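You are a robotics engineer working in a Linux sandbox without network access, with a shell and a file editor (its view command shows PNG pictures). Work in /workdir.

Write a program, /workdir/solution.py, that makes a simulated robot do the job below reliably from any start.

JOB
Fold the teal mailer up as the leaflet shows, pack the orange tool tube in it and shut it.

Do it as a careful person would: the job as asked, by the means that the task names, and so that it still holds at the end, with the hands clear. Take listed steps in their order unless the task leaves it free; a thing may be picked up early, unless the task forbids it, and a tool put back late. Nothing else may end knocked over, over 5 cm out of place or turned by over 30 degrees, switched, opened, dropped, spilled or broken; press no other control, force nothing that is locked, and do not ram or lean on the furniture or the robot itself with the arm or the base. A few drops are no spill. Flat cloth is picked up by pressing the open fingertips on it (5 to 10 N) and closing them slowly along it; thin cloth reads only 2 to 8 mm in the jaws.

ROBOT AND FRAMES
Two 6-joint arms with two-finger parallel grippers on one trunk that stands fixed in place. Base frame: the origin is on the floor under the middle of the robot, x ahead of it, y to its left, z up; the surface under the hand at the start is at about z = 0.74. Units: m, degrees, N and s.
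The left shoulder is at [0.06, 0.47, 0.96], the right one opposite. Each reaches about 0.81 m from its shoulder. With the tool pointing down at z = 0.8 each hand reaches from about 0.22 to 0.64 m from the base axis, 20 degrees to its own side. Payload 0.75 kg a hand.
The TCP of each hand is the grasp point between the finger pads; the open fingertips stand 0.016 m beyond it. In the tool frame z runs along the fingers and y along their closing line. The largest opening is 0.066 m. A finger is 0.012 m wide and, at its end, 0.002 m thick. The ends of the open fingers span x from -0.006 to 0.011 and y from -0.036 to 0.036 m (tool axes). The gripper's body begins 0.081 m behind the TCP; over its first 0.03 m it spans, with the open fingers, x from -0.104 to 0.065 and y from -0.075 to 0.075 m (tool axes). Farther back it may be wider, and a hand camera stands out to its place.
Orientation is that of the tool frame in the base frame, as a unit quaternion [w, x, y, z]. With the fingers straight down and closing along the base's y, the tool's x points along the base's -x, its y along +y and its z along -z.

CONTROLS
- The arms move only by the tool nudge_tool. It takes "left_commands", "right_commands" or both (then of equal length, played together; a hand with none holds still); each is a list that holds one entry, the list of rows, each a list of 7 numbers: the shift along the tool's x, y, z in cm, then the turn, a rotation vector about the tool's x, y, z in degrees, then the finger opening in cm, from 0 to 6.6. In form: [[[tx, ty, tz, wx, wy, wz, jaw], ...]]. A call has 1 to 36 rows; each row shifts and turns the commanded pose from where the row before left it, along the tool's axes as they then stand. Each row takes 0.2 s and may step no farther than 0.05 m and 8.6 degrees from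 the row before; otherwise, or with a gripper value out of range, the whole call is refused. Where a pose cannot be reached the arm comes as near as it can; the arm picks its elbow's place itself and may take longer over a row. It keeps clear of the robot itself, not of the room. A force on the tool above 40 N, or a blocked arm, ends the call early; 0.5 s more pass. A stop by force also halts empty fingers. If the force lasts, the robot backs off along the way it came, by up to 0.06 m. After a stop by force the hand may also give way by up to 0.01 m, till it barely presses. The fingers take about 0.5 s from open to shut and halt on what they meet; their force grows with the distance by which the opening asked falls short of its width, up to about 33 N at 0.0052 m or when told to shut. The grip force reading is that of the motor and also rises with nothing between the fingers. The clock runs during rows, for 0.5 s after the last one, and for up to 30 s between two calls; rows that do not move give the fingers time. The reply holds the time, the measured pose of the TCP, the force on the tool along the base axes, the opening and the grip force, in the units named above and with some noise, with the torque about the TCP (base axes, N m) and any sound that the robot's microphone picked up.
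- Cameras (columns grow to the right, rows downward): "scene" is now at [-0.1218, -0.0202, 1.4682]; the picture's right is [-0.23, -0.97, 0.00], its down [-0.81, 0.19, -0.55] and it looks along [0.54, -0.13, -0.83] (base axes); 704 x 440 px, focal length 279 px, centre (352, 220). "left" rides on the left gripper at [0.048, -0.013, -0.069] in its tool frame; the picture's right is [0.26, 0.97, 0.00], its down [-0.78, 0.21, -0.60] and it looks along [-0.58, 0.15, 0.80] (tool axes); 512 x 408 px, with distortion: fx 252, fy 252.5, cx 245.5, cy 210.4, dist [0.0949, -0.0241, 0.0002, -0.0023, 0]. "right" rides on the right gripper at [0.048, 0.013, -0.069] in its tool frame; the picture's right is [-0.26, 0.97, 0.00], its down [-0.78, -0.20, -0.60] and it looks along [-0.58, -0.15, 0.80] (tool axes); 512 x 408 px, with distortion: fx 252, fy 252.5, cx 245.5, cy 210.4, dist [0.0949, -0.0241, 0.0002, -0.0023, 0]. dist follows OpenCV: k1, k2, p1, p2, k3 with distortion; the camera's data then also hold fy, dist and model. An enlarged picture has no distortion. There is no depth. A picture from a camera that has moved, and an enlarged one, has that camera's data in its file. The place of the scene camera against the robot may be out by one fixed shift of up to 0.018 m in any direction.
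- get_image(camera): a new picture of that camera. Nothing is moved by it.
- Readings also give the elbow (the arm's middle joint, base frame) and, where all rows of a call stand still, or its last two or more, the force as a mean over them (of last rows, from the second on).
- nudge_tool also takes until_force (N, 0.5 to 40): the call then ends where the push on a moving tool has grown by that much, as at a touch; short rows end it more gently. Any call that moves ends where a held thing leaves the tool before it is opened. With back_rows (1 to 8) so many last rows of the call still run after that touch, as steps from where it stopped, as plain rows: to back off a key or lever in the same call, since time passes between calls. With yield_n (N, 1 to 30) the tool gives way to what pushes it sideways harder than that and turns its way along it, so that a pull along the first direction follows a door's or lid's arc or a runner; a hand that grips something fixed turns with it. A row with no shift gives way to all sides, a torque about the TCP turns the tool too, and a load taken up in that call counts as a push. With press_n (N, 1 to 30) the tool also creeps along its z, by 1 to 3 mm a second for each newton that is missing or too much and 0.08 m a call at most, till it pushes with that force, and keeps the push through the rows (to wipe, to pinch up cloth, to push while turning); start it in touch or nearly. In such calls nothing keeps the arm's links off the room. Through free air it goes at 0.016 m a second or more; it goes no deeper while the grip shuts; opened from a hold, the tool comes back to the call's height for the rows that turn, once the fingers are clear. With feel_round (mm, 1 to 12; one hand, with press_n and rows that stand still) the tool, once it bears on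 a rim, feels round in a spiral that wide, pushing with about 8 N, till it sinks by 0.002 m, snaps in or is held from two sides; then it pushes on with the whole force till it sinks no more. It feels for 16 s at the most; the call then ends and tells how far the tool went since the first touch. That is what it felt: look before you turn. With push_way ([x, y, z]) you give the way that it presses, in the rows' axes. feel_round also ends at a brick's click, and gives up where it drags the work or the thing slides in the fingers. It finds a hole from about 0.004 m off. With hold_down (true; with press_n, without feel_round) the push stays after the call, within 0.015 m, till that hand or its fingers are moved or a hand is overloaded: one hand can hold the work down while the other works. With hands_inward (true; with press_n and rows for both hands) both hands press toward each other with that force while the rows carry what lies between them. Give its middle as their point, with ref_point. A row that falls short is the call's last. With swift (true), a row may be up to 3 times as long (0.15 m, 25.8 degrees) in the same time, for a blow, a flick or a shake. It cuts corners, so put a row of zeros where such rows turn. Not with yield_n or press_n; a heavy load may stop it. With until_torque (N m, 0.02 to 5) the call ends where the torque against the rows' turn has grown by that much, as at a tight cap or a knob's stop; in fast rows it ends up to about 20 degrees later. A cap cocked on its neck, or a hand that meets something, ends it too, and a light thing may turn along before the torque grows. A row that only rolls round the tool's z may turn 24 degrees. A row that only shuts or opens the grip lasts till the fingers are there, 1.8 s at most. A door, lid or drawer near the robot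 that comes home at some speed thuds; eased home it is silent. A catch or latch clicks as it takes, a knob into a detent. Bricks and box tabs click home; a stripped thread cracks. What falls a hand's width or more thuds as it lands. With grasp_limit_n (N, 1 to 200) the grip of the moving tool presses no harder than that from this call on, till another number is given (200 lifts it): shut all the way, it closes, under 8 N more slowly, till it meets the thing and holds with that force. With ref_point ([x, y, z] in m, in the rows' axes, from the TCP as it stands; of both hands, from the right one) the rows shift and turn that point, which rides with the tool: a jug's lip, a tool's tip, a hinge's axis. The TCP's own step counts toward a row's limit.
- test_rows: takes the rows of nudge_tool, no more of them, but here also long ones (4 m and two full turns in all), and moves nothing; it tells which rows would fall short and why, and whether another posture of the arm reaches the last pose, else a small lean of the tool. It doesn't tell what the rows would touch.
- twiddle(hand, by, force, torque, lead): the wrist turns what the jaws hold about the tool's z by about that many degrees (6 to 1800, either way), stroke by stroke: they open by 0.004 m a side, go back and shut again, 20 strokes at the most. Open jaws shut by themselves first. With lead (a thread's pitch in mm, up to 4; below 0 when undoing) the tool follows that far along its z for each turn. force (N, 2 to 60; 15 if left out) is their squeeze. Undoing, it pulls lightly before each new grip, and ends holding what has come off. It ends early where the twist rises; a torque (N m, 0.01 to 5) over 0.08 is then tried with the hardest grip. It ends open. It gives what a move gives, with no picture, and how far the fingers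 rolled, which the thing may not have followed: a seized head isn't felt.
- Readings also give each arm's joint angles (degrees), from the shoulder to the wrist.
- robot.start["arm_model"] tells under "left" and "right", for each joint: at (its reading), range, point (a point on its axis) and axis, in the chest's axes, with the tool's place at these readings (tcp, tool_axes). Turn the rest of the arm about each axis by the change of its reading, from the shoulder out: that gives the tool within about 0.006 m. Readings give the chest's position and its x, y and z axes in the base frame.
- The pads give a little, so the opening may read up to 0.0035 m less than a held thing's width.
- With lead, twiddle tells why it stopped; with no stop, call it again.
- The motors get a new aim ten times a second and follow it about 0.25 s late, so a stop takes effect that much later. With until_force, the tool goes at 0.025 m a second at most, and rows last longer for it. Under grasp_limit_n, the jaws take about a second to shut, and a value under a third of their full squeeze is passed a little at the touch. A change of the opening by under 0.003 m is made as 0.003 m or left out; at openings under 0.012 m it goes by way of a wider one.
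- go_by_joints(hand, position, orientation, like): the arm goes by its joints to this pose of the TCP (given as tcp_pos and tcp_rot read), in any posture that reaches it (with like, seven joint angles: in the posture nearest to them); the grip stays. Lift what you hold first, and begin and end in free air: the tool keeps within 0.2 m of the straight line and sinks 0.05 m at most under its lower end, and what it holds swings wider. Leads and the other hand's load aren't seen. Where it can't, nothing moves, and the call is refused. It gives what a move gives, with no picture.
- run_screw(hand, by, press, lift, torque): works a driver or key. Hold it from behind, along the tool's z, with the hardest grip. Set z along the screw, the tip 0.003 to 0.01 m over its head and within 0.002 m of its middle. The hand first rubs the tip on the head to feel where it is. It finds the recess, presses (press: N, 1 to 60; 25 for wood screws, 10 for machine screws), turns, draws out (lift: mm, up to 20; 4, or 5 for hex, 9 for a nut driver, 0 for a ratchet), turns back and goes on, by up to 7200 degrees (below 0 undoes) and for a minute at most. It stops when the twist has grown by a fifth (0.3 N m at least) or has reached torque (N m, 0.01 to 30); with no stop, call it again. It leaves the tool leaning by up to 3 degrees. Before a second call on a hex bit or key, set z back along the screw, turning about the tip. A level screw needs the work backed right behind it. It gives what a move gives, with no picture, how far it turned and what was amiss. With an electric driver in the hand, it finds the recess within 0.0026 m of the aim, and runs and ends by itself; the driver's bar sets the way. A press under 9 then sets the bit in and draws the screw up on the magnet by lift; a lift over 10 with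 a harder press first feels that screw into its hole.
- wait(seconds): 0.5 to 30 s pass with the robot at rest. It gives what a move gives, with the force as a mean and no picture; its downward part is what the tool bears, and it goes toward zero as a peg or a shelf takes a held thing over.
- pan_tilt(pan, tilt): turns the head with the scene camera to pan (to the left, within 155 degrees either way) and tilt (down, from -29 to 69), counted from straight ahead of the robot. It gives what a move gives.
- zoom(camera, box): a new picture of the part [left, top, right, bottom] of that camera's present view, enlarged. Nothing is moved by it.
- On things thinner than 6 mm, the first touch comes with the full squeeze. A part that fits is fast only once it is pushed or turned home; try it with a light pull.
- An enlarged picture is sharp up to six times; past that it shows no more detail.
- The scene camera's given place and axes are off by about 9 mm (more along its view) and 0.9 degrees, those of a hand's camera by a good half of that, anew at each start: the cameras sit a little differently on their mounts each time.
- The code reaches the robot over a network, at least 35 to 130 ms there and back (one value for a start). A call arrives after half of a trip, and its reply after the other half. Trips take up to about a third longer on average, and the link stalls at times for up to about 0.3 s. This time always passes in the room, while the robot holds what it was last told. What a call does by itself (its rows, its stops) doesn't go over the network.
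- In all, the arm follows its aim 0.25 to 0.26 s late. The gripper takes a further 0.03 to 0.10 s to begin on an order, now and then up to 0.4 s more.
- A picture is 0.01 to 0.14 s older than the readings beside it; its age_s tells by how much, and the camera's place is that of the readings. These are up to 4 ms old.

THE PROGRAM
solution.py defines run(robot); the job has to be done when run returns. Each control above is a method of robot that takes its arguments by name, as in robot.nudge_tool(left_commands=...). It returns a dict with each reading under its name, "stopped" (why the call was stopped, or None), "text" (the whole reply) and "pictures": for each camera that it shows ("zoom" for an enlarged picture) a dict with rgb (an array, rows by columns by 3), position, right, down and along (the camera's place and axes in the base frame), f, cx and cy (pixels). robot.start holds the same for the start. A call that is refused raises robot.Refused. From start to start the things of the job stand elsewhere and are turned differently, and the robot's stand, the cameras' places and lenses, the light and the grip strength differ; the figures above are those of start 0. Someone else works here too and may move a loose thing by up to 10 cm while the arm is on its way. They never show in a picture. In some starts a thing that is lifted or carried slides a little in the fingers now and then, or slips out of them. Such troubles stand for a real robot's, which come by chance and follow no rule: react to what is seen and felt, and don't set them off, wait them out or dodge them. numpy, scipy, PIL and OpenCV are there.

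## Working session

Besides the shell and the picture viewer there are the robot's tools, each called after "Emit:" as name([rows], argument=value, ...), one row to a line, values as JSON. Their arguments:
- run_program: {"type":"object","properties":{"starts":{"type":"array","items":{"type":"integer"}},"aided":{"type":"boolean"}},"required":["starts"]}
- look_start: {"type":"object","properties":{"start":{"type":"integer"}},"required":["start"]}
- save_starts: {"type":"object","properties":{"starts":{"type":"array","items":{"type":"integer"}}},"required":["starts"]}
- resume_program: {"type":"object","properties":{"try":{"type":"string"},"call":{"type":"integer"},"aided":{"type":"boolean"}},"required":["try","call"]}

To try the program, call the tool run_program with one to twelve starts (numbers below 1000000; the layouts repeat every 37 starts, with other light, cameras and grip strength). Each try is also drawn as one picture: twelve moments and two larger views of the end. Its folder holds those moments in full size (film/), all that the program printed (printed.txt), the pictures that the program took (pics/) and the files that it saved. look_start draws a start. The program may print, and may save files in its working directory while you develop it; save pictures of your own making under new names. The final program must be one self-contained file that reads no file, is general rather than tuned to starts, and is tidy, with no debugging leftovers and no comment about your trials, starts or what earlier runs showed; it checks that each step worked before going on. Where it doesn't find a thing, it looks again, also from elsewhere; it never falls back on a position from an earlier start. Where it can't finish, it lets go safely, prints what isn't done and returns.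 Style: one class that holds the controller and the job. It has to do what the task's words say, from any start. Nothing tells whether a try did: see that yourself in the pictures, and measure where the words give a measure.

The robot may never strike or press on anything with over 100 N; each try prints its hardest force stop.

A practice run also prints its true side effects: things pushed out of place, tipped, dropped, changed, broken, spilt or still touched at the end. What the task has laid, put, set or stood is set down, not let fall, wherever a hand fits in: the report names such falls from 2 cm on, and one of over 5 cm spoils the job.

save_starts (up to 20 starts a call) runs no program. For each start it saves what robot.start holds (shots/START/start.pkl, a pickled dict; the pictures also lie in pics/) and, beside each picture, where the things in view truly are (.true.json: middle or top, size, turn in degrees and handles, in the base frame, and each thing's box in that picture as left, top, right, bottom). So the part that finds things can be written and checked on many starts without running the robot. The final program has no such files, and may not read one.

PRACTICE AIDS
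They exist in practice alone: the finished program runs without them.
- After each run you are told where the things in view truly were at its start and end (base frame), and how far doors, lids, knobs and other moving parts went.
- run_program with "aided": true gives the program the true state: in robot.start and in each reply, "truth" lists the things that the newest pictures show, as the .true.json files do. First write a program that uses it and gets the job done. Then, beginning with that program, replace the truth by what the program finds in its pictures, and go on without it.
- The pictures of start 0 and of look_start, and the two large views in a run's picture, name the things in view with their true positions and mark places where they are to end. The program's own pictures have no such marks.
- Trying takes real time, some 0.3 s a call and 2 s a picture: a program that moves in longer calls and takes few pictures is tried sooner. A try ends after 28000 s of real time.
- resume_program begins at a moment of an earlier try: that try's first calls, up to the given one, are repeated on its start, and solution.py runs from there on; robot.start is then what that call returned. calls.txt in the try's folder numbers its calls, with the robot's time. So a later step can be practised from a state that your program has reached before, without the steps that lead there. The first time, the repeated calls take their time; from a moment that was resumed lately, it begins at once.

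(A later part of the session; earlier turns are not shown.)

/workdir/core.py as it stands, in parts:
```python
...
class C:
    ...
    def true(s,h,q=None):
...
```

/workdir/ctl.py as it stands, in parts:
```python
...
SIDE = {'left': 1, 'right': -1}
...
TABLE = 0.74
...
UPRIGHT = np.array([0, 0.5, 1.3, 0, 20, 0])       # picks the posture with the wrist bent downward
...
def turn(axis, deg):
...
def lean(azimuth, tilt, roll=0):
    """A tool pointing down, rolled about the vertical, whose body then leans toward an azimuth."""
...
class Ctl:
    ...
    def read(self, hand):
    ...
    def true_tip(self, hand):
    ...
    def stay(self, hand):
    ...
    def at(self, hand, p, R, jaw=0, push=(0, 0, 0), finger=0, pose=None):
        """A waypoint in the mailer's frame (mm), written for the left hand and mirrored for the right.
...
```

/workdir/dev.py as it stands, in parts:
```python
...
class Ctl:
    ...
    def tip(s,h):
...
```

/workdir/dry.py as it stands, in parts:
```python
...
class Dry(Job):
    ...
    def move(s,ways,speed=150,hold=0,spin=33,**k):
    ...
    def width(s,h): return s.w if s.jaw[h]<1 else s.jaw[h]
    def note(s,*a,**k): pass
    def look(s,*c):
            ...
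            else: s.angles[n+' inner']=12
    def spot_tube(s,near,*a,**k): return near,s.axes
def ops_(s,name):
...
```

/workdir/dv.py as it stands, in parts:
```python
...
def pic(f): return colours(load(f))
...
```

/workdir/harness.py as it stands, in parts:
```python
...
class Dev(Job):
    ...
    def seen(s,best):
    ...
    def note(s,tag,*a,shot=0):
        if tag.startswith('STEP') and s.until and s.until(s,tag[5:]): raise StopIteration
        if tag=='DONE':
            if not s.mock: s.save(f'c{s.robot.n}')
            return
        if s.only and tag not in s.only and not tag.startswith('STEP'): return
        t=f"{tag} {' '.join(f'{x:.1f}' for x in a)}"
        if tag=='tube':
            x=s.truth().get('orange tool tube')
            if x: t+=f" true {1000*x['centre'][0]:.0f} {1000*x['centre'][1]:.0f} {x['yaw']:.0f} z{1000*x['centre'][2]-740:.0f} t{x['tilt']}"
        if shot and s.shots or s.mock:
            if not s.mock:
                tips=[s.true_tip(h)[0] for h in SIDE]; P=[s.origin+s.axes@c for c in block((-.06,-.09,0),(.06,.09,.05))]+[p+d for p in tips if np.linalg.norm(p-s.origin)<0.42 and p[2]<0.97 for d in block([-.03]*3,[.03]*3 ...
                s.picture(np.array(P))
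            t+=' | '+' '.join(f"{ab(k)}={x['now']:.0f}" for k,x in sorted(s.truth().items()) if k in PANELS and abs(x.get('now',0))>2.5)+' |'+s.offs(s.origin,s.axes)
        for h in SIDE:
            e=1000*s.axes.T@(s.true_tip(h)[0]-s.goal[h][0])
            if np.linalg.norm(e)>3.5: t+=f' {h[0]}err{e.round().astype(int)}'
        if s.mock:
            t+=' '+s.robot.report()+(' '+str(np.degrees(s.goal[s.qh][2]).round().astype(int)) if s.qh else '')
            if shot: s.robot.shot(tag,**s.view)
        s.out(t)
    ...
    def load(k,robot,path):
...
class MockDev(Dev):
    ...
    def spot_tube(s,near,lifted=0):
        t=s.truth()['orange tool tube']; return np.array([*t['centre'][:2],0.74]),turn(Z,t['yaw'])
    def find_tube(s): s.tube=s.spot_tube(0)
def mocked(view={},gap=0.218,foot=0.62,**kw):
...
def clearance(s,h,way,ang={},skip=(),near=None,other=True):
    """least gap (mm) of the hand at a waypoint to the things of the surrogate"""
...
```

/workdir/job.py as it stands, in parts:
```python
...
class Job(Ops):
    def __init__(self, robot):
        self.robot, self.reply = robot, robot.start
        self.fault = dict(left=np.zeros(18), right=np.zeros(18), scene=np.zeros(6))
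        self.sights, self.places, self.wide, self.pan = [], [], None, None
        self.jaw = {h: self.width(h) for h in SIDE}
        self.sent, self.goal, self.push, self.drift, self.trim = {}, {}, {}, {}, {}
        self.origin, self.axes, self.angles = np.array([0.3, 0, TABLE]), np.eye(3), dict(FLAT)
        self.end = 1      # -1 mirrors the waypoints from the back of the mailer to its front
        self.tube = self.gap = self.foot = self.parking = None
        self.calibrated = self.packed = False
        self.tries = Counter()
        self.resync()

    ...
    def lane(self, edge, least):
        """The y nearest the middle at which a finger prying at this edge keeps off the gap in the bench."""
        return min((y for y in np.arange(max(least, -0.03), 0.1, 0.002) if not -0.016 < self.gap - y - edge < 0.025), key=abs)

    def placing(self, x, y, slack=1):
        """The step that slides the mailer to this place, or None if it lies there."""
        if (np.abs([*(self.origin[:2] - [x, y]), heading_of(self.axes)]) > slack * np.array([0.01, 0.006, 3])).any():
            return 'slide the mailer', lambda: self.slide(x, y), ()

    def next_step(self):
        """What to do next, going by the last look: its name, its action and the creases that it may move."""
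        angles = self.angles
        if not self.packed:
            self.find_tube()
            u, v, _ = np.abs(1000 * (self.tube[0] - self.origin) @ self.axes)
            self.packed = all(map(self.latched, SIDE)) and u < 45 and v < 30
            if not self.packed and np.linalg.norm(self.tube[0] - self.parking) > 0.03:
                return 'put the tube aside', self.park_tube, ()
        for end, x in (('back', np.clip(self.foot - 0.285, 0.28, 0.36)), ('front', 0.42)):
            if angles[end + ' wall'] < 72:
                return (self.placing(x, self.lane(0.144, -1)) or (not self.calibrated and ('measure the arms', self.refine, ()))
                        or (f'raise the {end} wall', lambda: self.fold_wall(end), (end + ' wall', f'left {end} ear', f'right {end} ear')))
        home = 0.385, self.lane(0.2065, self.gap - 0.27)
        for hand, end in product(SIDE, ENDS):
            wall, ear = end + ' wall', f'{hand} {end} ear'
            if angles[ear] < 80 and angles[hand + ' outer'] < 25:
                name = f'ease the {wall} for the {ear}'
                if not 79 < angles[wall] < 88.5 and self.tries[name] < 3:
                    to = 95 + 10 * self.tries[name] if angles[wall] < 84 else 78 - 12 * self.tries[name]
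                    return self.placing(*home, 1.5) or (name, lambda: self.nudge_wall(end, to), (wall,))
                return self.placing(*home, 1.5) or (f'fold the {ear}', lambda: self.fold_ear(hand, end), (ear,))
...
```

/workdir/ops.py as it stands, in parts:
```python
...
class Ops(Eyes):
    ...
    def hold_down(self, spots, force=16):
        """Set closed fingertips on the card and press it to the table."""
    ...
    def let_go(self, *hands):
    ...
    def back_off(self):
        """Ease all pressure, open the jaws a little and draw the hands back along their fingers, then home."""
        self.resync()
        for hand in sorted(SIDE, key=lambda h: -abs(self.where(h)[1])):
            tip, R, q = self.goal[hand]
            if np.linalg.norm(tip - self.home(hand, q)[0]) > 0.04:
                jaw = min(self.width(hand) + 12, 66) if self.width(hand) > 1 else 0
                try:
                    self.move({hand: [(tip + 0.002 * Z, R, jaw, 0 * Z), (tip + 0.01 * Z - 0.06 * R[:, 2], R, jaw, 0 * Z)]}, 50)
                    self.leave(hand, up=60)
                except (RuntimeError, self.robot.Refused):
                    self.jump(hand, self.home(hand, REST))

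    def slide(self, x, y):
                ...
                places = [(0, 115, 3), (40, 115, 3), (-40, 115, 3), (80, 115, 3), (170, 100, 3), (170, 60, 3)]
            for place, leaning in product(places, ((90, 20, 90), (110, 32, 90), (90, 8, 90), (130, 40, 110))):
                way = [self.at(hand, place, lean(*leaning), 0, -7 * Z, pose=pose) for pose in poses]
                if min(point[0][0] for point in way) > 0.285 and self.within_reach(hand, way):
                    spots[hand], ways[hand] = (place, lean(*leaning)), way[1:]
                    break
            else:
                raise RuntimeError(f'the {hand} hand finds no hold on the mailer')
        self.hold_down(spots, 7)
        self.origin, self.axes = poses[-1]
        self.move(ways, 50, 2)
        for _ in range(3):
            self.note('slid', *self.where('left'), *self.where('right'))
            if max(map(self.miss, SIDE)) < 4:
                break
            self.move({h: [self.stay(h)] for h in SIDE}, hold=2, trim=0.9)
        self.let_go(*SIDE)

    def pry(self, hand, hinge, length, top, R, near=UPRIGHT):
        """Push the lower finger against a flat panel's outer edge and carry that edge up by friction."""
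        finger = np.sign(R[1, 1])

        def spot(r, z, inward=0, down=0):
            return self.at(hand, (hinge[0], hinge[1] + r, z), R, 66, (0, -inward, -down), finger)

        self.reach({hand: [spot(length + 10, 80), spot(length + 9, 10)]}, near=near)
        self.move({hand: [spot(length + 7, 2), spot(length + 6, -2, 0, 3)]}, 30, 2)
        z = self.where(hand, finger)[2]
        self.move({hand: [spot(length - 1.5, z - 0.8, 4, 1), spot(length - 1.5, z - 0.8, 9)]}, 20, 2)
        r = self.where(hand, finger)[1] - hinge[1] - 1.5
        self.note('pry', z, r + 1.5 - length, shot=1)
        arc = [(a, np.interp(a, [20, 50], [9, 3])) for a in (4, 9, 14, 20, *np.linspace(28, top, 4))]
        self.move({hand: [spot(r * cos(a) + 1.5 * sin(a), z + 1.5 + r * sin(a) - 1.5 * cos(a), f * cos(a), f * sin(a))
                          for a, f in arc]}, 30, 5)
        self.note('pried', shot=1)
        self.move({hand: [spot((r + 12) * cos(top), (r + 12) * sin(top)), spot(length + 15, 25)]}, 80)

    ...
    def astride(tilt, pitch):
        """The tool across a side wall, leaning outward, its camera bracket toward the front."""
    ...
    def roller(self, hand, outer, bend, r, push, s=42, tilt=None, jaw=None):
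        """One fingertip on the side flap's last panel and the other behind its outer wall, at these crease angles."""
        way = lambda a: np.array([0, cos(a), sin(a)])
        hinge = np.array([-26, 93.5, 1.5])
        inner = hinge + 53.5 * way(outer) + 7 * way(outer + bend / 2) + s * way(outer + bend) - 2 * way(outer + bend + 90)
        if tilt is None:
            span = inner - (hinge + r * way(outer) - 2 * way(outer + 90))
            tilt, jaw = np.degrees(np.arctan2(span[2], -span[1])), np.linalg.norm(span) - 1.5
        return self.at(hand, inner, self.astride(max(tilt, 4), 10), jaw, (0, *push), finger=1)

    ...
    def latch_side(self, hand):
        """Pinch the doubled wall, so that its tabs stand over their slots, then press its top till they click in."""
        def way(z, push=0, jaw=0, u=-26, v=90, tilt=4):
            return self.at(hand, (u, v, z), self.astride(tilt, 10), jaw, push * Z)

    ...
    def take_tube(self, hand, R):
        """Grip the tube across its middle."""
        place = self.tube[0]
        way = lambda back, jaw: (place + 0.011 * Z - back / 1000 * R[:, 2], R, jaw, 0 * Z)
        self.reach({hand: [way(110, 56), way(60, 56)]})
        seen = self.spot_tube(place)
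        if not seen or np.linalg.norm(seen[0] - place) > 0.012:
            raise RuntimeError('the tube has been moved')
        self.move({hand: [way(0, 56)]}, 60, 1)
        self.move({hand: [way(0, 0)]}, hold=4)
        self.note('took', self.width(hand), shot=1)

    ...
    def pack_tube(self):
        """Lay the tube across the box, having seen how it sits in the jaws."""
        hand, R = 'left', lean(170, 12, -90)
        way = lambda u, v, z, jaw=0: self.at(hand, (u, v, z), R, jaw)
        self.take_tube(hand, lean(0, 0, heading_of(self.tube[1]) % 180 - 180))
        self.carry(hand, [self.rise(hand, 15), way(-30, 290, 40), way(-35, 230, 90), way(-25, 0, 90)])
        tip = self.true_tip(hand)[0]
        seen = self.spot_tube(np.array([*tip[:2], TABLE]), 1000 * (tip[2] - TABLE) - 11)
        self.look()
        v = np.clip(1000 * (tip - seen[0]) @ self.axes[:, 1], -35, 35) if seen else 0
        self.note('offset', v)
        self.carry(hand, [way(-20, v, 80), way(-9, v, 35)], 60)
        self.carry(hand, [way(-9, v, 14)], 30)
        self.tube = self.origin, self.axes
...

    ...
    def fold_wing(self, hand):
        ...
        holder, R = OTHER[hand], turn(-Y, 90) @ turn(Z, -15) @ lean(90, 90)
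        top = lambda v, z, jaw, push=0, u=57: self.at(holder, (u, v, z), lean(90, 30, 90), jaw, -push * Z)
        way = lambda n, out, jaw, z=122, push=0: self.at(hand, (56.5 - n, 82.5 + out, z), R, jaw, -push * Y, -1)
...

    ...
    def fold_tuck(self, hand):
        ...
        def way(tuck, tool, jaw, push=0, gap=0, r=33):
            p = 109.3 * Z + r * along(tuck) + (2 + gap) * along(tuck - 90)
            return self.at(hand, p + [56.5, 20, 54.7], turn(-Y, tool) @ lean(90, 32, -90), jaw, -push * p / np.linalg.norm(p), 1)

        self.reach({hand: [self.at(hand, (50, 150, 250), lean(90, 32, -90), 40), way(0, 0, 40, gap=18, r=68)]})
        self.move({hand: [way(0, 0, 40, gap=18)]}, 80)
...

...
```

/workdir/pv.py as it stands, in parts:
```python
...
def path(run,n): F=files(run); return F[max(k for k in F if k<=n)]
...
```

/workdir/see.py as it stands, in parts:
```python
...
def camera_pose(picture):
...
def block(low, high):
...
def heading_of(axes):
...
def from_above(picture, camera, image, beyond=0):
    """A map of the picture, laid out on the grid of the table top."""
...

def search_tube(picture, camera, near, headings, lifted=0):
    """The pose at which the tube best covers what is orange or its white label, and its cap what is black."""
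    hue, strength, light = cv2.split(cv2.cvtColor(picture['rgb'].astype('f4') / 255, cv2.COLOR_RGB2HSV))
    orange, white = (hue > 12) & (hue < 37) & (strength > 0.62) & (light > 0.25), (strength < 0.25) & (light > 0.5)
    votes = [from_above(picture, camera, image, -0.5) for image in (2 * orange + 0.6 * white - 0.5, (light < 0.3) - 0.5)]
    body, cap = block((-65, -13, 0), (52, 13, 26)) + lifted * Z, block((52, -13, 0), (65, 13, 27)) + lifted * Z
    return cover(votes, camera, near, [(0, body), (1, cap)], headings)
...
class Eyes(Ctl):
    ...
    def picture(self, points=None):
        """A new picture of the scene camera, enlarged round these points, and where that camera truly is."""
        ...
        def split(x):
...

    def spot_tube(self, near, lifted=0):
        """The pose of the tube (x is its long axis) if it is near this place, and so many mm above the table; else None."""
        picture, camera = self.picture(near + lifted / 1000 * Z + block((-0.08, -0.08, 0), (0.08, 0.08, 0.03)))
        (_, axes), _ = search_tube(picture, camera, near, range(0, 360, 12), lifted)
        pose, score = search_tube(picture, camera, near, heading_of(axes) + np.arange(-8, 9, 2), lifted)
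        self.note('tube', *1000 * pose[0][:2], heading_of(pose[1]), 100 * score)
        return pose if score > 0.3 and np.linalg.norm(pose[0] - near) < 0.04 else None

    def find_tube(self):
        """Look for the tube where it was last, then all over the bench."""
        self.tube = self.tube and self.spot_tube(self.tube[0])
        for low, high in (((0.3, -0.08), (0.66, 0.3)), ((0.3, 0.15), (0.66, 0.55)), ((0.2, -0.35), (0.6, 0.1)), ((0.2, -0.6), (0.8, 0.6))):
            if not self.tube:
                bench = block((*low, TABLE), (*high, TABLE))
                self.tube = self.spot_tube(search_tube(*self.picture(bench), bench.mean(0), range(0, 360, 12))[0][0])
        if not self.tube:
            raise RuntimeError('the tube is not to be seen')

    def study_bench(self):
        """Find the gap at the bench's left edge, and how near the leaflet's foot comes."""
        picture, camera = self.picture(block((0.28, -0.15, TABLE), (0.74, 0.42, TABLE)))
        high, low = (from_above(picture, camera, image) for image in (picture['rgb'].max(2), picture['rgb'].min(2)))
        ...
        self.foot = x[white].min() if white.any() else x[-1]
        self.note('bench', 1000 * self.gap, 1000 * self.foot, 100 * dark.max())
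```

```bash
cd /workdir && python - <<'E'
import pickle
st=pickle.load(open('shots/1/start.pkl','rb')); m=st['arm_model']['left']; print([j['range'] for j in (m['joints'] if isinstance(m,dict) and 'joints' in m else m)] if 1 else 0)
E
python - <<'E'
s=open('/workdir/ops.py').read()
a,b=s.index("        self.hold_down(spots, 7)"),s.index("    def pry(")
s=s[:a]+'''        self.hold_down(spots, 7)
        self.move(ways, 50, 2)
        self.origin, self.axes = poses[-1]
        lead = np.zeros(3)      # the arms are soft, so they have to aim beyond the place
        for _ in range(4):
            self.look()
            miss = self.misplaced(x, y)
            if (np.abs(miss) < [3, 2.5, 1]).all():
                break
            lead = np.clip(lead - miss, -16, 16)
            pose = poses[-1][0] + [*lead[:2] / 1000, 0], turn(Z, lead[2])
            self.move({h: [self.at(h, *spots[h], 0, -7 * Z, pose=pose)] for h in SIDE}, 30, 2)
        self.move({h: [(np.r_[self.true_tip(h)[0][:2], self.goal[h][0][2]], *self.stay(h)[1:])] for h in SIDE})
        self.let_go(*SIDE)

    def misplaced(self, x, y):
        return np.r_[1000 * (self.origin[:2] - [x, y]), heading_of(self.axes)]

'''+s[b:]
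s=s.replace('''        seen = self.spot_tube(place)
        if not seen or np.linalg.norm(seen[0] - place) > 0.012:
''','''        (seen, _), sure = self.spot_tube(place)
        if sure and np.linalg.norm(seen - place) > 0.012:
''')
s=s.replace('''        seen = self.spot_tube(np.array([*tip[:2], TABLE]), 1000 * (tip[2] - TABLE) - 11)
''','''        (seen, _), sure = self.spot_tube(np.array([*tip[:2], TABLE]), 1000 * (tip[2] - TABLE) - 11)
''').replace("(tip - seen[0]) @ self.axes[:, 1], -35, 35) if seen else 0","(tip - seen) @ self.axes[:, 1], -35, 35) if sure else 0")
s=s.replace("lean(90, 30, 90), jaw, -push * Z)","lean(90, 38, 90), jaw, -push * Z)")
s=s.replace("lean(90, 32, -90)","lean(90, 16, -90)")
s=s.replace("self.astride(max(tilt, 4), 10)","self.astride(max(tilt, 5), 11)").replace("v=90, tilt=4):","v=90, tilt=5):").replace("self.astride(tilt, 10), jaw, push * Z","self.astride(tilt, 11), jaw, push * Z")
s=s.replace("jaw = min(self.width(hand) + 12, 66) if self.width(hand) > 1 else 0","jaw = min(self.width(hand) + 25, 66) if self.width(hand) > 1 else 0")
open('/workdir/ops.py','w').write(s)
s=open('/workdir/job.py').read()
s=s.replace("(np.abs([*(self.origin[:2] - [x, y]), heading_of(self.axes)]) > slack * np.array([0.01, 0.006, 3])).any()","(np.abs(self.misplaced(x, y)) > slack * np.array([10, 6, 3])).any()")
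s=s.replace("0.28, 0.36)","0.28, 0.345)").replace("self.lane(0.2065, self.gap - 0.27)","self.lane(0.2065, max(self.gap - 0.27, 0))").replace("self.lane(0.144, -1)","self.lane(0.144, -0.03)").replace("np.arange(max(least, -0.03), 0.1, 0.002)","np.arange(least, 0.1, 0.002)")
s=s.replace("self.tube = self.gap = self.foot = self.parking = None","self.tube = self.gap = self.foot = self.wood = self.parking = None")
open('/workdir/job.py','w').write(s)
e=open('/workdir/see.py').read()
a,b=e.index('def search_tube('),e.index("    body, cap =")
e=e[:a]+'''def redness(picture):
    red, green, _ = cv2.split(picture['rgb'].astype('f4'))
    return (red - green) / (red + 10)


def search_tube(picture, camera, near, headings, lifted, wood):
    """The pose at which the tube best covers what is redder than the wood or is white, and its cap what is black."""
    red, high, low = redness(picture), picture['rgb'].max(2), picture['rgb'].min(2)
    orange, white = np.clip((red - wood - 0.07) / 0.06, 0, 1) * (red < 0.7) * (high > 65), (low > 0.75 * high) & (high > 125)
    votes = [from_above(picture, camera, image, -0.5) for image in (2 * orange + 0.6 * white - 0.5, (high < 80) - 0.5)]
'''+e[b:]
a,b=e.index('    def spot_tube('),e.index('    def study_bench(')
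e=e[:a]+'''    def spot_tube(self, near, lifted=0):
        """The likeliest pose of the tube (x is its long axis) about a place and mm above the table, and whether it is sure."""
        view = self.picture(near + lifted / 1000 * Z + block((-0.12, -0.12, 0), (0.12, 0.12, 0.03)))
        (place, axes), _ = search_tube(*view, near, range(0, 360, 12), lifted, self.wood)
        pose, score = search_tube(*view, place, heading_of(axes) + np.arange(-8, 9, 2), lifted, self.wood)
        self.note('tube', *1000 * pose[0][:2], heading_of(pose[1]), 100 * score)
        return pose, score > 0.3

    def find_tube(self):
        """Look for the tube where it was last, then all over the bench."""
        places = [np.array([x, y, TABLE]) for x in (0.5, 0.3) for y in (0.12, 0.4, -0.2)]
        for near in [self.tube[0], *places] if self.tube else places:
            pose, sure = self.spot_tube(near)
            if np.linalg.norm(pose[0] - near) > 0.05:
                pose, sure = self.spot_tube(pose[0])
            if sure:
                self.tube = pose
                return
        raise RuntimeError('the tube is not to be seen')

'''+e[b:]
e=e.replace('''        """Find the gap at the bench's left edge, and how near the leaflet's foot comes."""''','''        """Find the gap at the bench's left edge, how near the leaflet's foot comes, and how red the wood looks."""''')
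e=e.replace("        self.note('bench', 1000 * self.gap, 1000 * self.foot, 100 * dark.max())","""        red = redness(picture)
        self.wood = np.median(red[(red > 0.07) & (red < 0.35)])
        self.note('bench', 1000 * self.gap, 1000 * self.foot, 100 * dark.max(), 100 * self.wood)""")
open('/workdir/see.py','w').write(e)
h=open('/workdir/harness.py').read()
h=h.replace("return np.array([*t['centre'][:2],0.74]),turn(Z,t['yaw'])","return (np.array([*t['centre'][:2],0.74]),turn(Z,t['yaw'])),True").replace("s.tube=s.spot_tube(0)","s.tube=s.spot_tube(0)[0]")
h=h.replace("        for h in SIDE:\n            e=","        for h in SIDE:\n            if s.goal[h][0][2]>0.97 or abs(s.goal[h][0][1])>0.33 or tag in('tube','adjust','bench'): continue\n            e=")
open('/workdir/harness.py','w').write(h)
d=open('/workdir/dry.py').read().replace("return near,s.axes","return (near,s.axes),True"); open('/workdir/dry.py','w').write(d)
E
OMP_NUM_THREADS=1 python dry.py side wing shut 2>&1 | cut -c1-200
cat > t22.py <<'E'
from harness import *
s=mocked(x=.385,y=.04,tube=(.49,.41,0),foot=.6,ang={'front wall':86,'back wall':86,'front ear':92,'back ear':92})
A=[{'left outer wall':90,'left wall top':90,'left inner wall':90},{'right outer wall':90,'right wall top':90,'right inner wall':90}]
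for l in((131,24,89),(131,24,80),(125,24,80),(120,24,80),(125,22,75)):
    print(l,[clearance(s,h,s.at(h,(-10,30,3),lean(*l)),a,('floor','table'),UPRIGHT,False) for h,a in(('right',{}),('left',A[0]))])
E
python t22.py
cat > v10.py <<'E'
from dv import *
import pv
for run,n,near in(('057_start2',36,(.49,.41)),('057_start2',21,(.43,.12)),('057_start4',21,(.58,0)),('057_start4',24,(.58,0)),('057_start2',42,(.67,-.08)),('057_start2',44,(.59,-.52))):
    p=pic(pv.path(run,n)); w=redness(pic(pv.path(run,19))); wood=np.median(w[(w>.07)&(w<.35)]); r=search_tube(p,camera_pose(p),np.array([*near,.74]),range(0,360,6),0,wood); print(run,n,round(float(wood),2),r[0][0],round(float(r[1]),2))
o=[]
for st in range(20):
    p=pic(f'shots/{st}/pics/000_scene.png'); w=redness(p); wood=np.median(w[(w>.07)&(w<.35)]); T=json.load(open(glob.glob(f'shots/{st}/pics/*scene*.true.json')[0])); T=T if isinstance(T,list) else T['things']; t=[x for x in T if 'tube' in x['name']][0]
    r=search_tube(p,camera_pose(p),np.array([.5,.12,.74]),range(0,360,12),0,wood); o.append(f"{st}:{1000*np.linalg.norm(r[0][0][:2]-t['centre'][:2]):.0f}mm/{r[1]:.2f}")
print(*o)
E
OMP_NUM_THREADS=1 python v10.py
```

```text
fold_side left ok 
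    hold right: q6=175@0.38,0.05,-4
    roll_side left: q4=169@0.38,-0.01,-4
    latch_side left: q4=170@0.38,-0.01,-4
    fold_side right: q6=178@0.38,0.05,-4
fold_side right ok 
    pry right: q4=171@0.40,0.05,4
    roll_side right: q4=173@0.40,0.05,4
    latch_side right: q4=174@0.40,0.05,4
    fold_side left: q6=168@0.38,-0.01,4
fold_wing left ok 
fold_wing right ok 
shut_lid ok 
    fold_tuck left: q3=17@0.40,-0.01,-4
(131, 24, 89) [(11, 'rail|front wall', array([ 58,  45,  85,  -8,  27, 153])), (11, 'rail|front wall', array([ -52,   36,  104,    4,   16, -145]))]
(131, 24, 80) [(9, 'rail|front wall', array([ 58,  45,  85,  -8,  27, 144])), (9, 'rail|front wall', array([ -52,   36,  104,    4,   16, -136]))]
(125, 24, 80) [(9, 'rail|front wall', array([ 57,  45,  85,  -2,  26, 138])), (7, 'finger1|left inner wall', array([ -51,   36,  104,   -6,   16, -125]))]
(120, 24, 80) [(9, 'rail|front wall', array([ 56,  45,  85,   4,  26, 133])), (3, 'finger1|left inner wall', array([ -50,   36,  104,  -14,   17, -117]))]
(125, 22, 75) [(10, 'rail|front wall', array([ 57,  45,  83,  -1,  30, 133])), (10, 'finger1|left inner wall', array([ -51,   36,  102,   -5,   20, -121]))]
057_start2 36 0.14 [0.49 0.4  0.74] 0.39
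057_start2 21 0.14 [0.42 0.12 0.74] 0.46
057_start4 21 0.17 [0.58 0.01 0.74] 0.45
057_start4 24 0.17 [0.66 0.17 0.74] 0.04
057_start2 42 0.14 [ 0.63 -0.08  0.74] 0.07
057_start2 44 0.14 [ 0.47 -0.4   0.74] 0.83
0:572mm/1.11 1:524mm/0.92 2:533mm/0.99 3:529mm/1.06 4:527mm/1.07 5:526mm/1.14 6:63mm/1.33 7:559mm/1.03 8:471mm/0.96 9:92mm/1.08 10:533mm/1.10 11:553mm/0.95 12:549mm/1.10 13:28mm/0.77 14:511mm/1.06 15:546mm/1.07 16:562mm/1.03 17:573mm/0.95 18:604mm/1.10 19:559mm/0.95Traceback (most recent call last):
  File "<stdin>", line 2, in <module>
TypeError: string indices must be integers, not 'str'
```

```bash
cd /workdir && python - <<'E'
e=open('/workdir/see.py').read()
e=e.replace('''    red, high, low = redness(picture), picture['rgb'].max(2), picture['rgb'].min(2)
    orange, white = np.clip((red - wood - 0.07) / 0.06, 0, 1) * (red < 0.7) * (high > 65), (low > 0.75 * high) & (high > 125)
''','''    hue, strength, light = cv2.split(cv2.cvtColor(picture['rgb'].astype('f4') / 255, cv2.COLOR_RGB2HSV))
    orange = np.clip((redness(picture) - wood - 0.07) / 0.06, 0, 1) * (np.abs(hue - 26) < 11) * (light > 0.3)
    white = (strength < 0.25) & (light > 0.5)
''').replace("(high < 80) - 0.5)]","(light < 0.3) - 0.5)]")
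open('/workdir/see.py','w').write(e)
s=open('/workdir/ops.py').read()
s=s.replace("(131, 24, 89)","(125, 22, 75)").replace("lean(90, 16, -90)","lean(90, 19, -90)").replace("(50, 150, 250)","(50, 150, 245)")
open('/workdir/ops.py','w').write(s)
E
OMP_NUM_THREADS=1 python v10.py;  OMP_NUM_THREADS=1 python dry.py side shut 2>&1 | cut -c1-200; python - <<'E'
import pickle
st=pickle.load(open('/workdir/shots/1/start.pkl','rb')); print(str(st['arm_model']['left'])[:100]); print([v['range'] for v in st['arm_model']['left'].values() if isinstance(v,dict) and 'range' in v] or [j['range'] for k,v in st['arm_model']['left'].items() if isinstance(v,list) for j in v if isinstance(j,dict)])
E
```

```text
057_start2 36 0.14 [0.49 0.4  0.74] 0.38
057_start2 21 0.14 [0.42 0.12 0.74] 0.45
057_start4 21 0.17 [0.58 0.01 0.74] 0.44
057_start4 24 0.17 [0.66 0.17 0.74] 0.04
057_start2 42 0.14 [0.65 0.09 0.74] 0.06
057_start2 44 0.14 [ 0.58 -0.52  0.74] 0.13
0:13mm/0.61 1:13mm/0.74 2:14mm/0.45 3:14mm/0.45 4:228mm/0.10 5:27mm/0.45 6:63mm/1.33 7:26mm/0.33 8:16mm/0.61 9:92mm/1.08 10:488mm/0.14 11:18mm/0.58 12:2mm/0.20 13:28mm/0.77 14:25mm/0.65 15:13mm/0.46 16:4mm/0.72 17:19mm/0.73 18:21mm/0.54 19:16mm/0.75
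fold_side left ok 
    roll_side left: q4=169@0.38,-0.01,-4
    latch_side left: q4=170@0.38,-0.01,-4
fold_side right ok 
    pry right: q4=171@0.40,0.05,4
    roll_side right: q4=173@0.40,0.05,4
    latch_side right: q4=174@0.40,0.05,4
shut_lid ok 
{'at': [39.6, 3.95, 0.0, 95.64, 0.03, 81.02, 39.45], 'range': [[-175.0, 175.0], [-104.0, 70.0], [0.0
[]
```

```bash
cd /workdir && ls && wc -l ctl.py see.py ops.py job.py harness.py && cat ctl.py
```

```text
__pycache__
a.txt
b.txt
cal.pkl
cal2.pkl
cal3.pkl
cal4.pkl
cam18.pkl
cand.pkl
core.py
ctl.py
ctl_v2.py
ctl_v3.py
dev.py
dry.py
dv.py
flat.png
harness.py
harness_v1.py
job.py
kin.py
last.sh
m.png
m1.py
m2.py
mock.py
mont.py
o.txt
ops.py
ops_v1.py
ops_v2.py
ops_v3.py
pics
plot.py
pv.py
runs
see.py
see_v3.py
shots
solution.py
start0
t1.py
t10.py
t11.py
t12.py
t13.py
t2.py
t20.py
t21.py
t22.py
t3.py
t4.py
t5.py
t6.py
t7.py
t8.py
t9.py
v1.py
v10.py
v2.py
v3.py
v4.py
v5.py
v6.py
v7.py
v8.py
v9.py
views.pkl
vis.py
  295 ctl.py
  451 see.py
  450 ops.py
  104 job.py
  133 harness.py
 1433 total
from collections import Counter
from itertools import product

import numpy as np
from scipy.spatial.transform import Rotation

SIDE = {'left': 1, 'right': -1}
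OTHER = {'left': 'right', 'right': 'left'}
TABLE = 0.74
TIP = np.array([0.0047, 0, 0.016])           # middle of the fingertips, tool frame
SERVO = np.array([130, 220, 250, 35, 125, 10.])   # joint stiffness, N m / rad
MOST_TRIM = np.radians([4, 2.5, 2, 7, 2.5, 5])
Q_LOW = np.radians([-175, -104, 2, -175, -105, -175])
Q_HIGH = np.radians([175, 70, 178, 175, 126, 175])
UPRIGHT = np.array([0, 0.5, 1.3, 0, 20, 0])       # picks the posture with the wrist bent downward
REST = np.radians([0, 0, 0, 0, 70, 0])
READ_SIGN = {'left': np.array([-1, 1, 1, -1, 1, -1]), 'right': np.ones(6)}
FLANGE = np.array([[0, 0, 1], [0, 1, 0], [-1, 0, 0.]])
X, Y, Z = np.eye(3)


def cos(deg):
    return np.cos(np.radians(deg))


def sin(deg):
    return np.sin(np.radians(deg))


def turn(axis, deg):
    return Rotation.from_rotvec(np.radians(deg) * np.asarray(axis, float)).as_matrix()


def rotvec(R):
    return Rotation.from_matrix(R).as_rotvec()


def lean(azimuth, tilt, roll=0):
    """A tool pointing down, rolled about the vertical, whose body then leans toward an azimuth."""
    return turn([-sin(azimuth), cos(azimuth), 0], tilt) @ turn(Z, roll) @ np.diag([-1., 1, -1])


def along(deg):
    """The direction that leans so far from the upright toward the mailer's front."""
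    return np.array([-sin(deg), 0, cos(deg)])


def shoulder(hand):
    return np.array([0.06, 0.47 * SIDE[hand], 0.96])


def forward(hand, q):
    """TCP position and axes, and each joint's axis and a point on it."""
    d = np.degrees(q)
    waist = turn(Z, d[0])
    upper = waist @ turn(Y, d[1])
    fore = upper @ turn(Y, d[2] - 90)
    twist = fore @ turn(X, d[3])
    bend = twist @ turn(Y, d[4])
    elbow = shoulder(hand) + upper @ [0.06, 0, 0.3]
    wrist = elbow + 0.3 * fore[:, 0]
    axes = np.array([Z, upper[:, 1], fore[:, 1], fore[:, 0], twist[:, 1], bend[:, 0]])
    points = np.array([shoulder(hand), shoulder(hand), elbow, wrist, wrist, wrist])
    return wrist + 0.2 * bend[:, 0], bend @ turn(X, d[5]) @ FLANGE, axes, points


def inverse(hand, p, R, near):
    """The joint angles nearest to `near` that put the TCP at p, R; None when out of reach."""
    w = p - 0.2 * R[:, 2] - shoulder(hand)
    a, b, d, crook = np.hypot(0.06, 0.3), 0.3, np.linalg.norm(w), np.arctan2(0.06, 0.3)
    if d >= a + b:
        return None
    q1 = np.arctan2(w[1], w[0])
    q2 = np.arctan2(np.hypot(w[0], w[1]), w[2]) - np.arccos((a * a + d * d - b * b) / (2 * a * d)) - crook
    q3 = np.pi - np.arccos((a * a + b * b - d * d) / (2 * a * b)) + crook
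    N = (turn(Z, np.degrees(q1)) @ turn(Y, np.degrees(q2 + q3) - 90)).T @ R @ FLANGE.T
    q4, q5, q6 = np.arctan2(N[1, 0], -N[2, 0]), np.arccos(np.clip(N[0, 0], -1, 1)), np.arctan2(N[0, 1], N[0, 2])
    both = [np.array([q1, q2, q3, q4, q5, q6]),
            np.array([q1, q2, q3, q4 - np.copysign(np.pi, q4), -q5, q6 - np.copysign(np.pi, q6)])]
    return min(both, key=lambda q: np.linalg.norm(q - near))


class Ctl:
    DROOP = 1

    # ------------------------------------------------------------------ arms

    def read(self, hand):
        w, x, y, z = self.reply[hand + '_tcp_rot']
        return np.array(self.reply[hand + '_tcp_pos']), Rotation.from_quat([x, y, z, w]).as_matrix()

    def joints(self, hand):
        q = np.radians(np.delete(self.reply[hand + '_joint angles'], 2)) * READ_SIGN[hand]
        fine = inverse(hand, *self.read(hand), q)
        return q if fine is None or np.abs(fine - q).max() > 0.02 else fine

    @staticmethod
    def true_tcp(hand, q, fault):
        p, R = forward(hand, q + fault[:6])[:2]
        foot = Rotation.from_rotvec(fault[9:12]).as_matrix()
        return shoulder(hand) + fault[6:9] + foot @ (p - shoulder(hand)), foot @ R

    def true_tip(self, hand):
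        p, R = self.true_tcp(hand, self.joints(hand), self.fault[hand])
        return p + R @ TIP, R

    def solve(self, hand, tip, R, near):
        """The joint readings at which the fingertips truly are at this pose."""
        fault = self.fault[hand]
        foot = Rotation.from_rotvec(fault[9:12]).as_matrix()
        q = inverse(hand, shoulder(hand) + foot.T @ (tip - R @ TIP - fault[6:9] - shoulder(hand)), foot.T @ R, near)
        if q is None or (q - fault[:6] < Q_LOW).any() or (q - fault[:6] > Q_HIGH).any():
            raise RuntimeError(f'the {hand} hand cannot reach {tip.round(3)}')
        return q - fault[:6]

    def resync(self):
        """Take the measured poses as the commanded ones, as the robot does after a stop."""
        for h in SIDE:
            self.sent[h] = self.halted(h)
            self.goal[h] = (*self.true_tip(h), self.joints(h))
            self.push[h], self.drift[h], self.trim[h] = np.zeros(3), np.zeros(6), np.zeros(6)

    def sag(self, hand, q):
        """How far each joint hangs behind its aim from the arm's weight, and from friction."""
        _, R, axes, points = forward(hand, q)
        moment = 0.88 * (points[2] - points[0]) + 1.44 * (points[3] - points[0]) + 0.103 * R[:, 2] - 0.014 * R[:, 0]
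        load = 9.81 * np.cross(axes[1], Z) @ moment
        return (self.DROOP * np.radians([-0.02, -0.175 * load, -0.35, 0.05, -0.17, -0.08]),
                np.radians([0.14, 0.52 + 0.075 * load, 0.42, 0.17, 0.18, 0.15]))

    def halted(self, hand):
        """The pose that the robot aims at after a stop."""
        q = self.joints(hand)
        return forward(hand, q + 0.67 * self.sag(hand, q)[0])[:2]

    def command(self, hand):
        """The pose to ask for, so that the soft, rubbing joints end at the goal and push as wanted."""
        tip, _, q = self.goal[hand]
        _, _, axes, points = forward(hand, q)
        droop, friction = self.sag(hand, q)
        give = np.cross(axes, tip - points) @ self.push[hand] / SERVO
        return forward(hand, q + self.trim[hand] + droop + self.drift[hand] * friction + give)[:2]

    def row(self, hand):
        (p0, R0), (p, R) = self.sent[hand], self.command(hand)
        step, twist = p - p0, np.degrees(rotvec(R0.T @ R))
        share = 1 / max(1, np.linalg.norm(step) / 0.049, np.linalg.norm(twist) / 8.5)
        self.sent[hand] = p0 + share * step, R0 @ turn(twist, share)
        return [float(a) for a in (*(100 * share * R0.T @ step), *(share * twist), self.jaw[hand] / 10)]

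    def jump(self, hand, way, near=UPRIGHT):
        """Go by the joints; this also ties the commanded pose to a known one."""
        tip, R = way[:2]
        q = self.solve(hand, tip, R, near)
        self.drift[hand], self.push[hand], self.trim[hand] = np.sign(q - self.joints(hand)), np.zeros(3), np.zeros(6)
        self.goal[hand] = tip, R, q
        p, R = self.sent[hand] = self.command(hand)
        x, y, z, w = map(float, Rotation.from_matrix(R).as_quat())
        like = np.insert(np.degrees(q) * READ_SIGN[hand], 2, 0)
        self.reply = self.robot.go_by_joints(hand=hand, position=[float(a) for a in p], orientation=[w, x, y, z],
                                             like=[float(a) for a in like])

    def plan(self, ways, speed, spin):
        """Cut each hand's way into steps of one row: (tip, R, joints, jaw, the leg's last jaw, push)."""
        legs = {}
        for h, way in ways.items():
            last, legs[h] = (*self.goal[h][:2], self.jaw[h], self.push[h]), []
            for point in way:
                twist = np.degrees(rotvec(last[1].T @ point[1]))
                need = max(5000 * np.linalg.norm(point[0] - last[0]) / speed, 5 * np.linalg.norm(twist) / spin,
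                           np.linalg.norm(point[3] - last[3]) / 6, abs(point[2] - last[2]) / 22, 1)
                legs[h].append([last, point, twist, int(np.ceil(need - 1e-6))])
                last = point
        if len({len(leg) for leg in legs.values()}) == 1:
            for together in zip(*legs.values()):
                count = max(leg[3] for leg in together)
                for leg in together:
                    leg[3] = count
        steps = {h: [] for h in legs}
        for h in legs:
            q = self.goal[h][2]
            for a, b, twist, count in legs[h]:
                for k in np.arange(1, count + 1) / count:
                    tip, R = a[0] + (b[0] - a[0]) * k, a[1] @ turn(twist, k)
                    q = self.solve(h, tip, R, q)
                    steps[h].append((tip, R, q, a[2] + (b[2] - a[2]) * k, b[2], a[3] + (b[3] - a[3]) * k))
        return steps

    def move(self, ways, speed=150, hold=0, spin=33, trim=None, **options):
        """Lead the hands through their lists of waypoints, in step where the lists are equally long.

        With trim, that share of the present error is added to what the hands lean against a load; else that fades."""
        steps = self.plan(ways, speed, spin)
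        total = max(map(len, steps.values())) + hold
        trims = {h: (self.trim[h], np.zeros(6) if trim is None else
                     np.clip(self.trim[h] + trim * (self.goal[h][2] - self.joints(h)), -MOST_TRIM, MOST_TRIM)) for h in steps}
        first = 0
        while first < total:
            rows = {h: [] for h in steps}
            for h in steps:
                for i in range(first, min(first + 36, total)):
                    tip, R, q, jaw, last_jaw, self.push[h] = steps[h][min(i, len(steps[h]) - 1)]
                    self.drift[h] = np.clip(self.drift[h] + (q - self.goal[h][2]) / 0.002, -1, 1)
                    self.trim[h] = trims[h][0] + (trims[h][1] - trims[h][0]) * min(1, (i + 1) / min(len(steps[h]), 4))
                    self.goal[h] = tip, R, q
                    if abs(jaw - last_jaw) < 3.5 or jaw < 12 and last_jaw < self.jaw[h]:
                        self.jaw[h] = last_jaw
                    elif abs(jaw - self.jaw[h]) > 3.5 and jaw >= 12:
                        self.jaw[h] = jaw
                    rows[h].append(self.row(h))
            self.reply = self.robot.nudge_tool(**{h + '_commands': [r] for h, r in rows.items()}, **options)
            stop = self.reply['stopped']
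            if not stop:
                first += 36
            elif 'left the tool' in stop:      # card that springs off a finger counts as a lost hold: go on from there
                first += int(stop.split()[3]) - 1
                total = max(total, first + 2)
                for h in SIDE:
                    self.sent[h] = self.halted(h)
                    steps.setdefault(h, [(*self.goal[h], self.jaw[h], self.jaw[h], self.push[h])])
                    trims.setdefault(h, (self.trim[h], self.trim[h]))
            else:
                self.resync()
                raise RuntimeError(stop)

    def stay(self, hand):
        return *self.goal[hand][:2], self.jaw[hand], self.push[hand]

    def miss(self, hand):
        return 1000 * np.linalg.norm(self.true_tip(hand)[0] - self.goal[hand][0])

    def width(self, hand):
        return 1000 * self.reply[hand + '_grip_width']

    def within_reach(self, hand, way, near=UPRIGHT):
        """Whether the hand can follow a way without stretching the arm or coming to a joint's end."""
        joints = [near]
        try:
            for point in way:
                joints.append(self.solve(hand, *point[:2], joints[-1]))
        except RuntimeError:
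            return False
        joints = np.degrees(joints[1:])
        return joints[:, 2].min() > 35 and np.abs(joints[:, 3:]).max() < 165 and np.abs(np.diff(joints, axis=0)).max() < 110

    def follow(self, hand, way, speed=40, rounds=3):
        """Follow waypoints one call at a time, making up for what the load bends the arm."""
        for point in way:
            self.move({hand: [point]}, speed, 1, 25, trim=0.8)
        for _ in range(rounds):
            if self.miss(hand) > 1.5:
                self.move({hand: [self.stay(hand)]}, hold=1, trim=0.8)

    def base(self, hand, p, R, jaw=0):
        flip = np.diag([1., SIDE[hand], 1])
        return flip @ p + TABLE * Z, flip @ R @ flip, jaw, np.zeros(3)

    def home(self, hand, q):
        """The hand's resting place out at its own side, with the wrist as in these joint angles."""
        p, R = self.true_tcp(hand, np.r_[np.radians([-15 * SIDE[hand], -5, 112]), q[3:]], self.fault[hand])
        return p + R @ TIP, R, self.jaw[hand], np.zeros(3)

    def rise(self, hand, mm, jaw=None):
        tip, R, _ = self.goal[hand]
        return tip + Z * mm / 1000, R, self.jaw[hand] if jaw is None else jaw, np.zeros(3)

    def reach(self, ways, speed=150, near=UPRIGHT):
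        """Take up each hand's posture out at its own side, then bring it in along its way."""
        for h, way in ways.items():
            q = self.solve(h, *way[-1][:2], near)
            for point in way[::-1]:
                q = self.solve(h, *point[:2], q)
            self.jump(h, self.home(h, q), q)
        self.move(ways, speed, 1)

    def leave(self, *hands, up=70):
        ways = {h: [self.rise(h, up), self.home(h, self.goal[h][2])] for h in hands}
        self.move(ways)

    # ------------------------------------------------------ the mailer's frame

    def at(self, hand, p, R, jaw=0, push=(0, 0, 0), finger=0, pose=None):
        """A waypoint in the mailer's frame (mm), written for the left hand and mirrored for the right.

        p is where the middle of the fingertips goes, or with finger = +-1 the tip on that side of the tool's y."""
        origin, axes = pose or (self.origin, self.axes)
        frame = axes * [self.end, SIDE[hand], 1]
        p = np.array(p, float) - R[:, 1] * finger * (jaw / 2 + 1.5)
        return origin + frame @ p / 1000, frame @ R * [1, self.end * SIDE[hand], 1], jaw, frame @ push

    def where(self, hand, finger=0):
        """The measured place of a fingertip, in the terms of at()."""
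        tip, R = self.true_tip(hand)
        across = R[:, 1] * finger * self.end * SIDE[hand] * (self.width(hand) / 2 + 1.5)
        return (1000 * (tip - self.origin) + across) @ self.axes * [self.end, SIDE[hand], 1]
```

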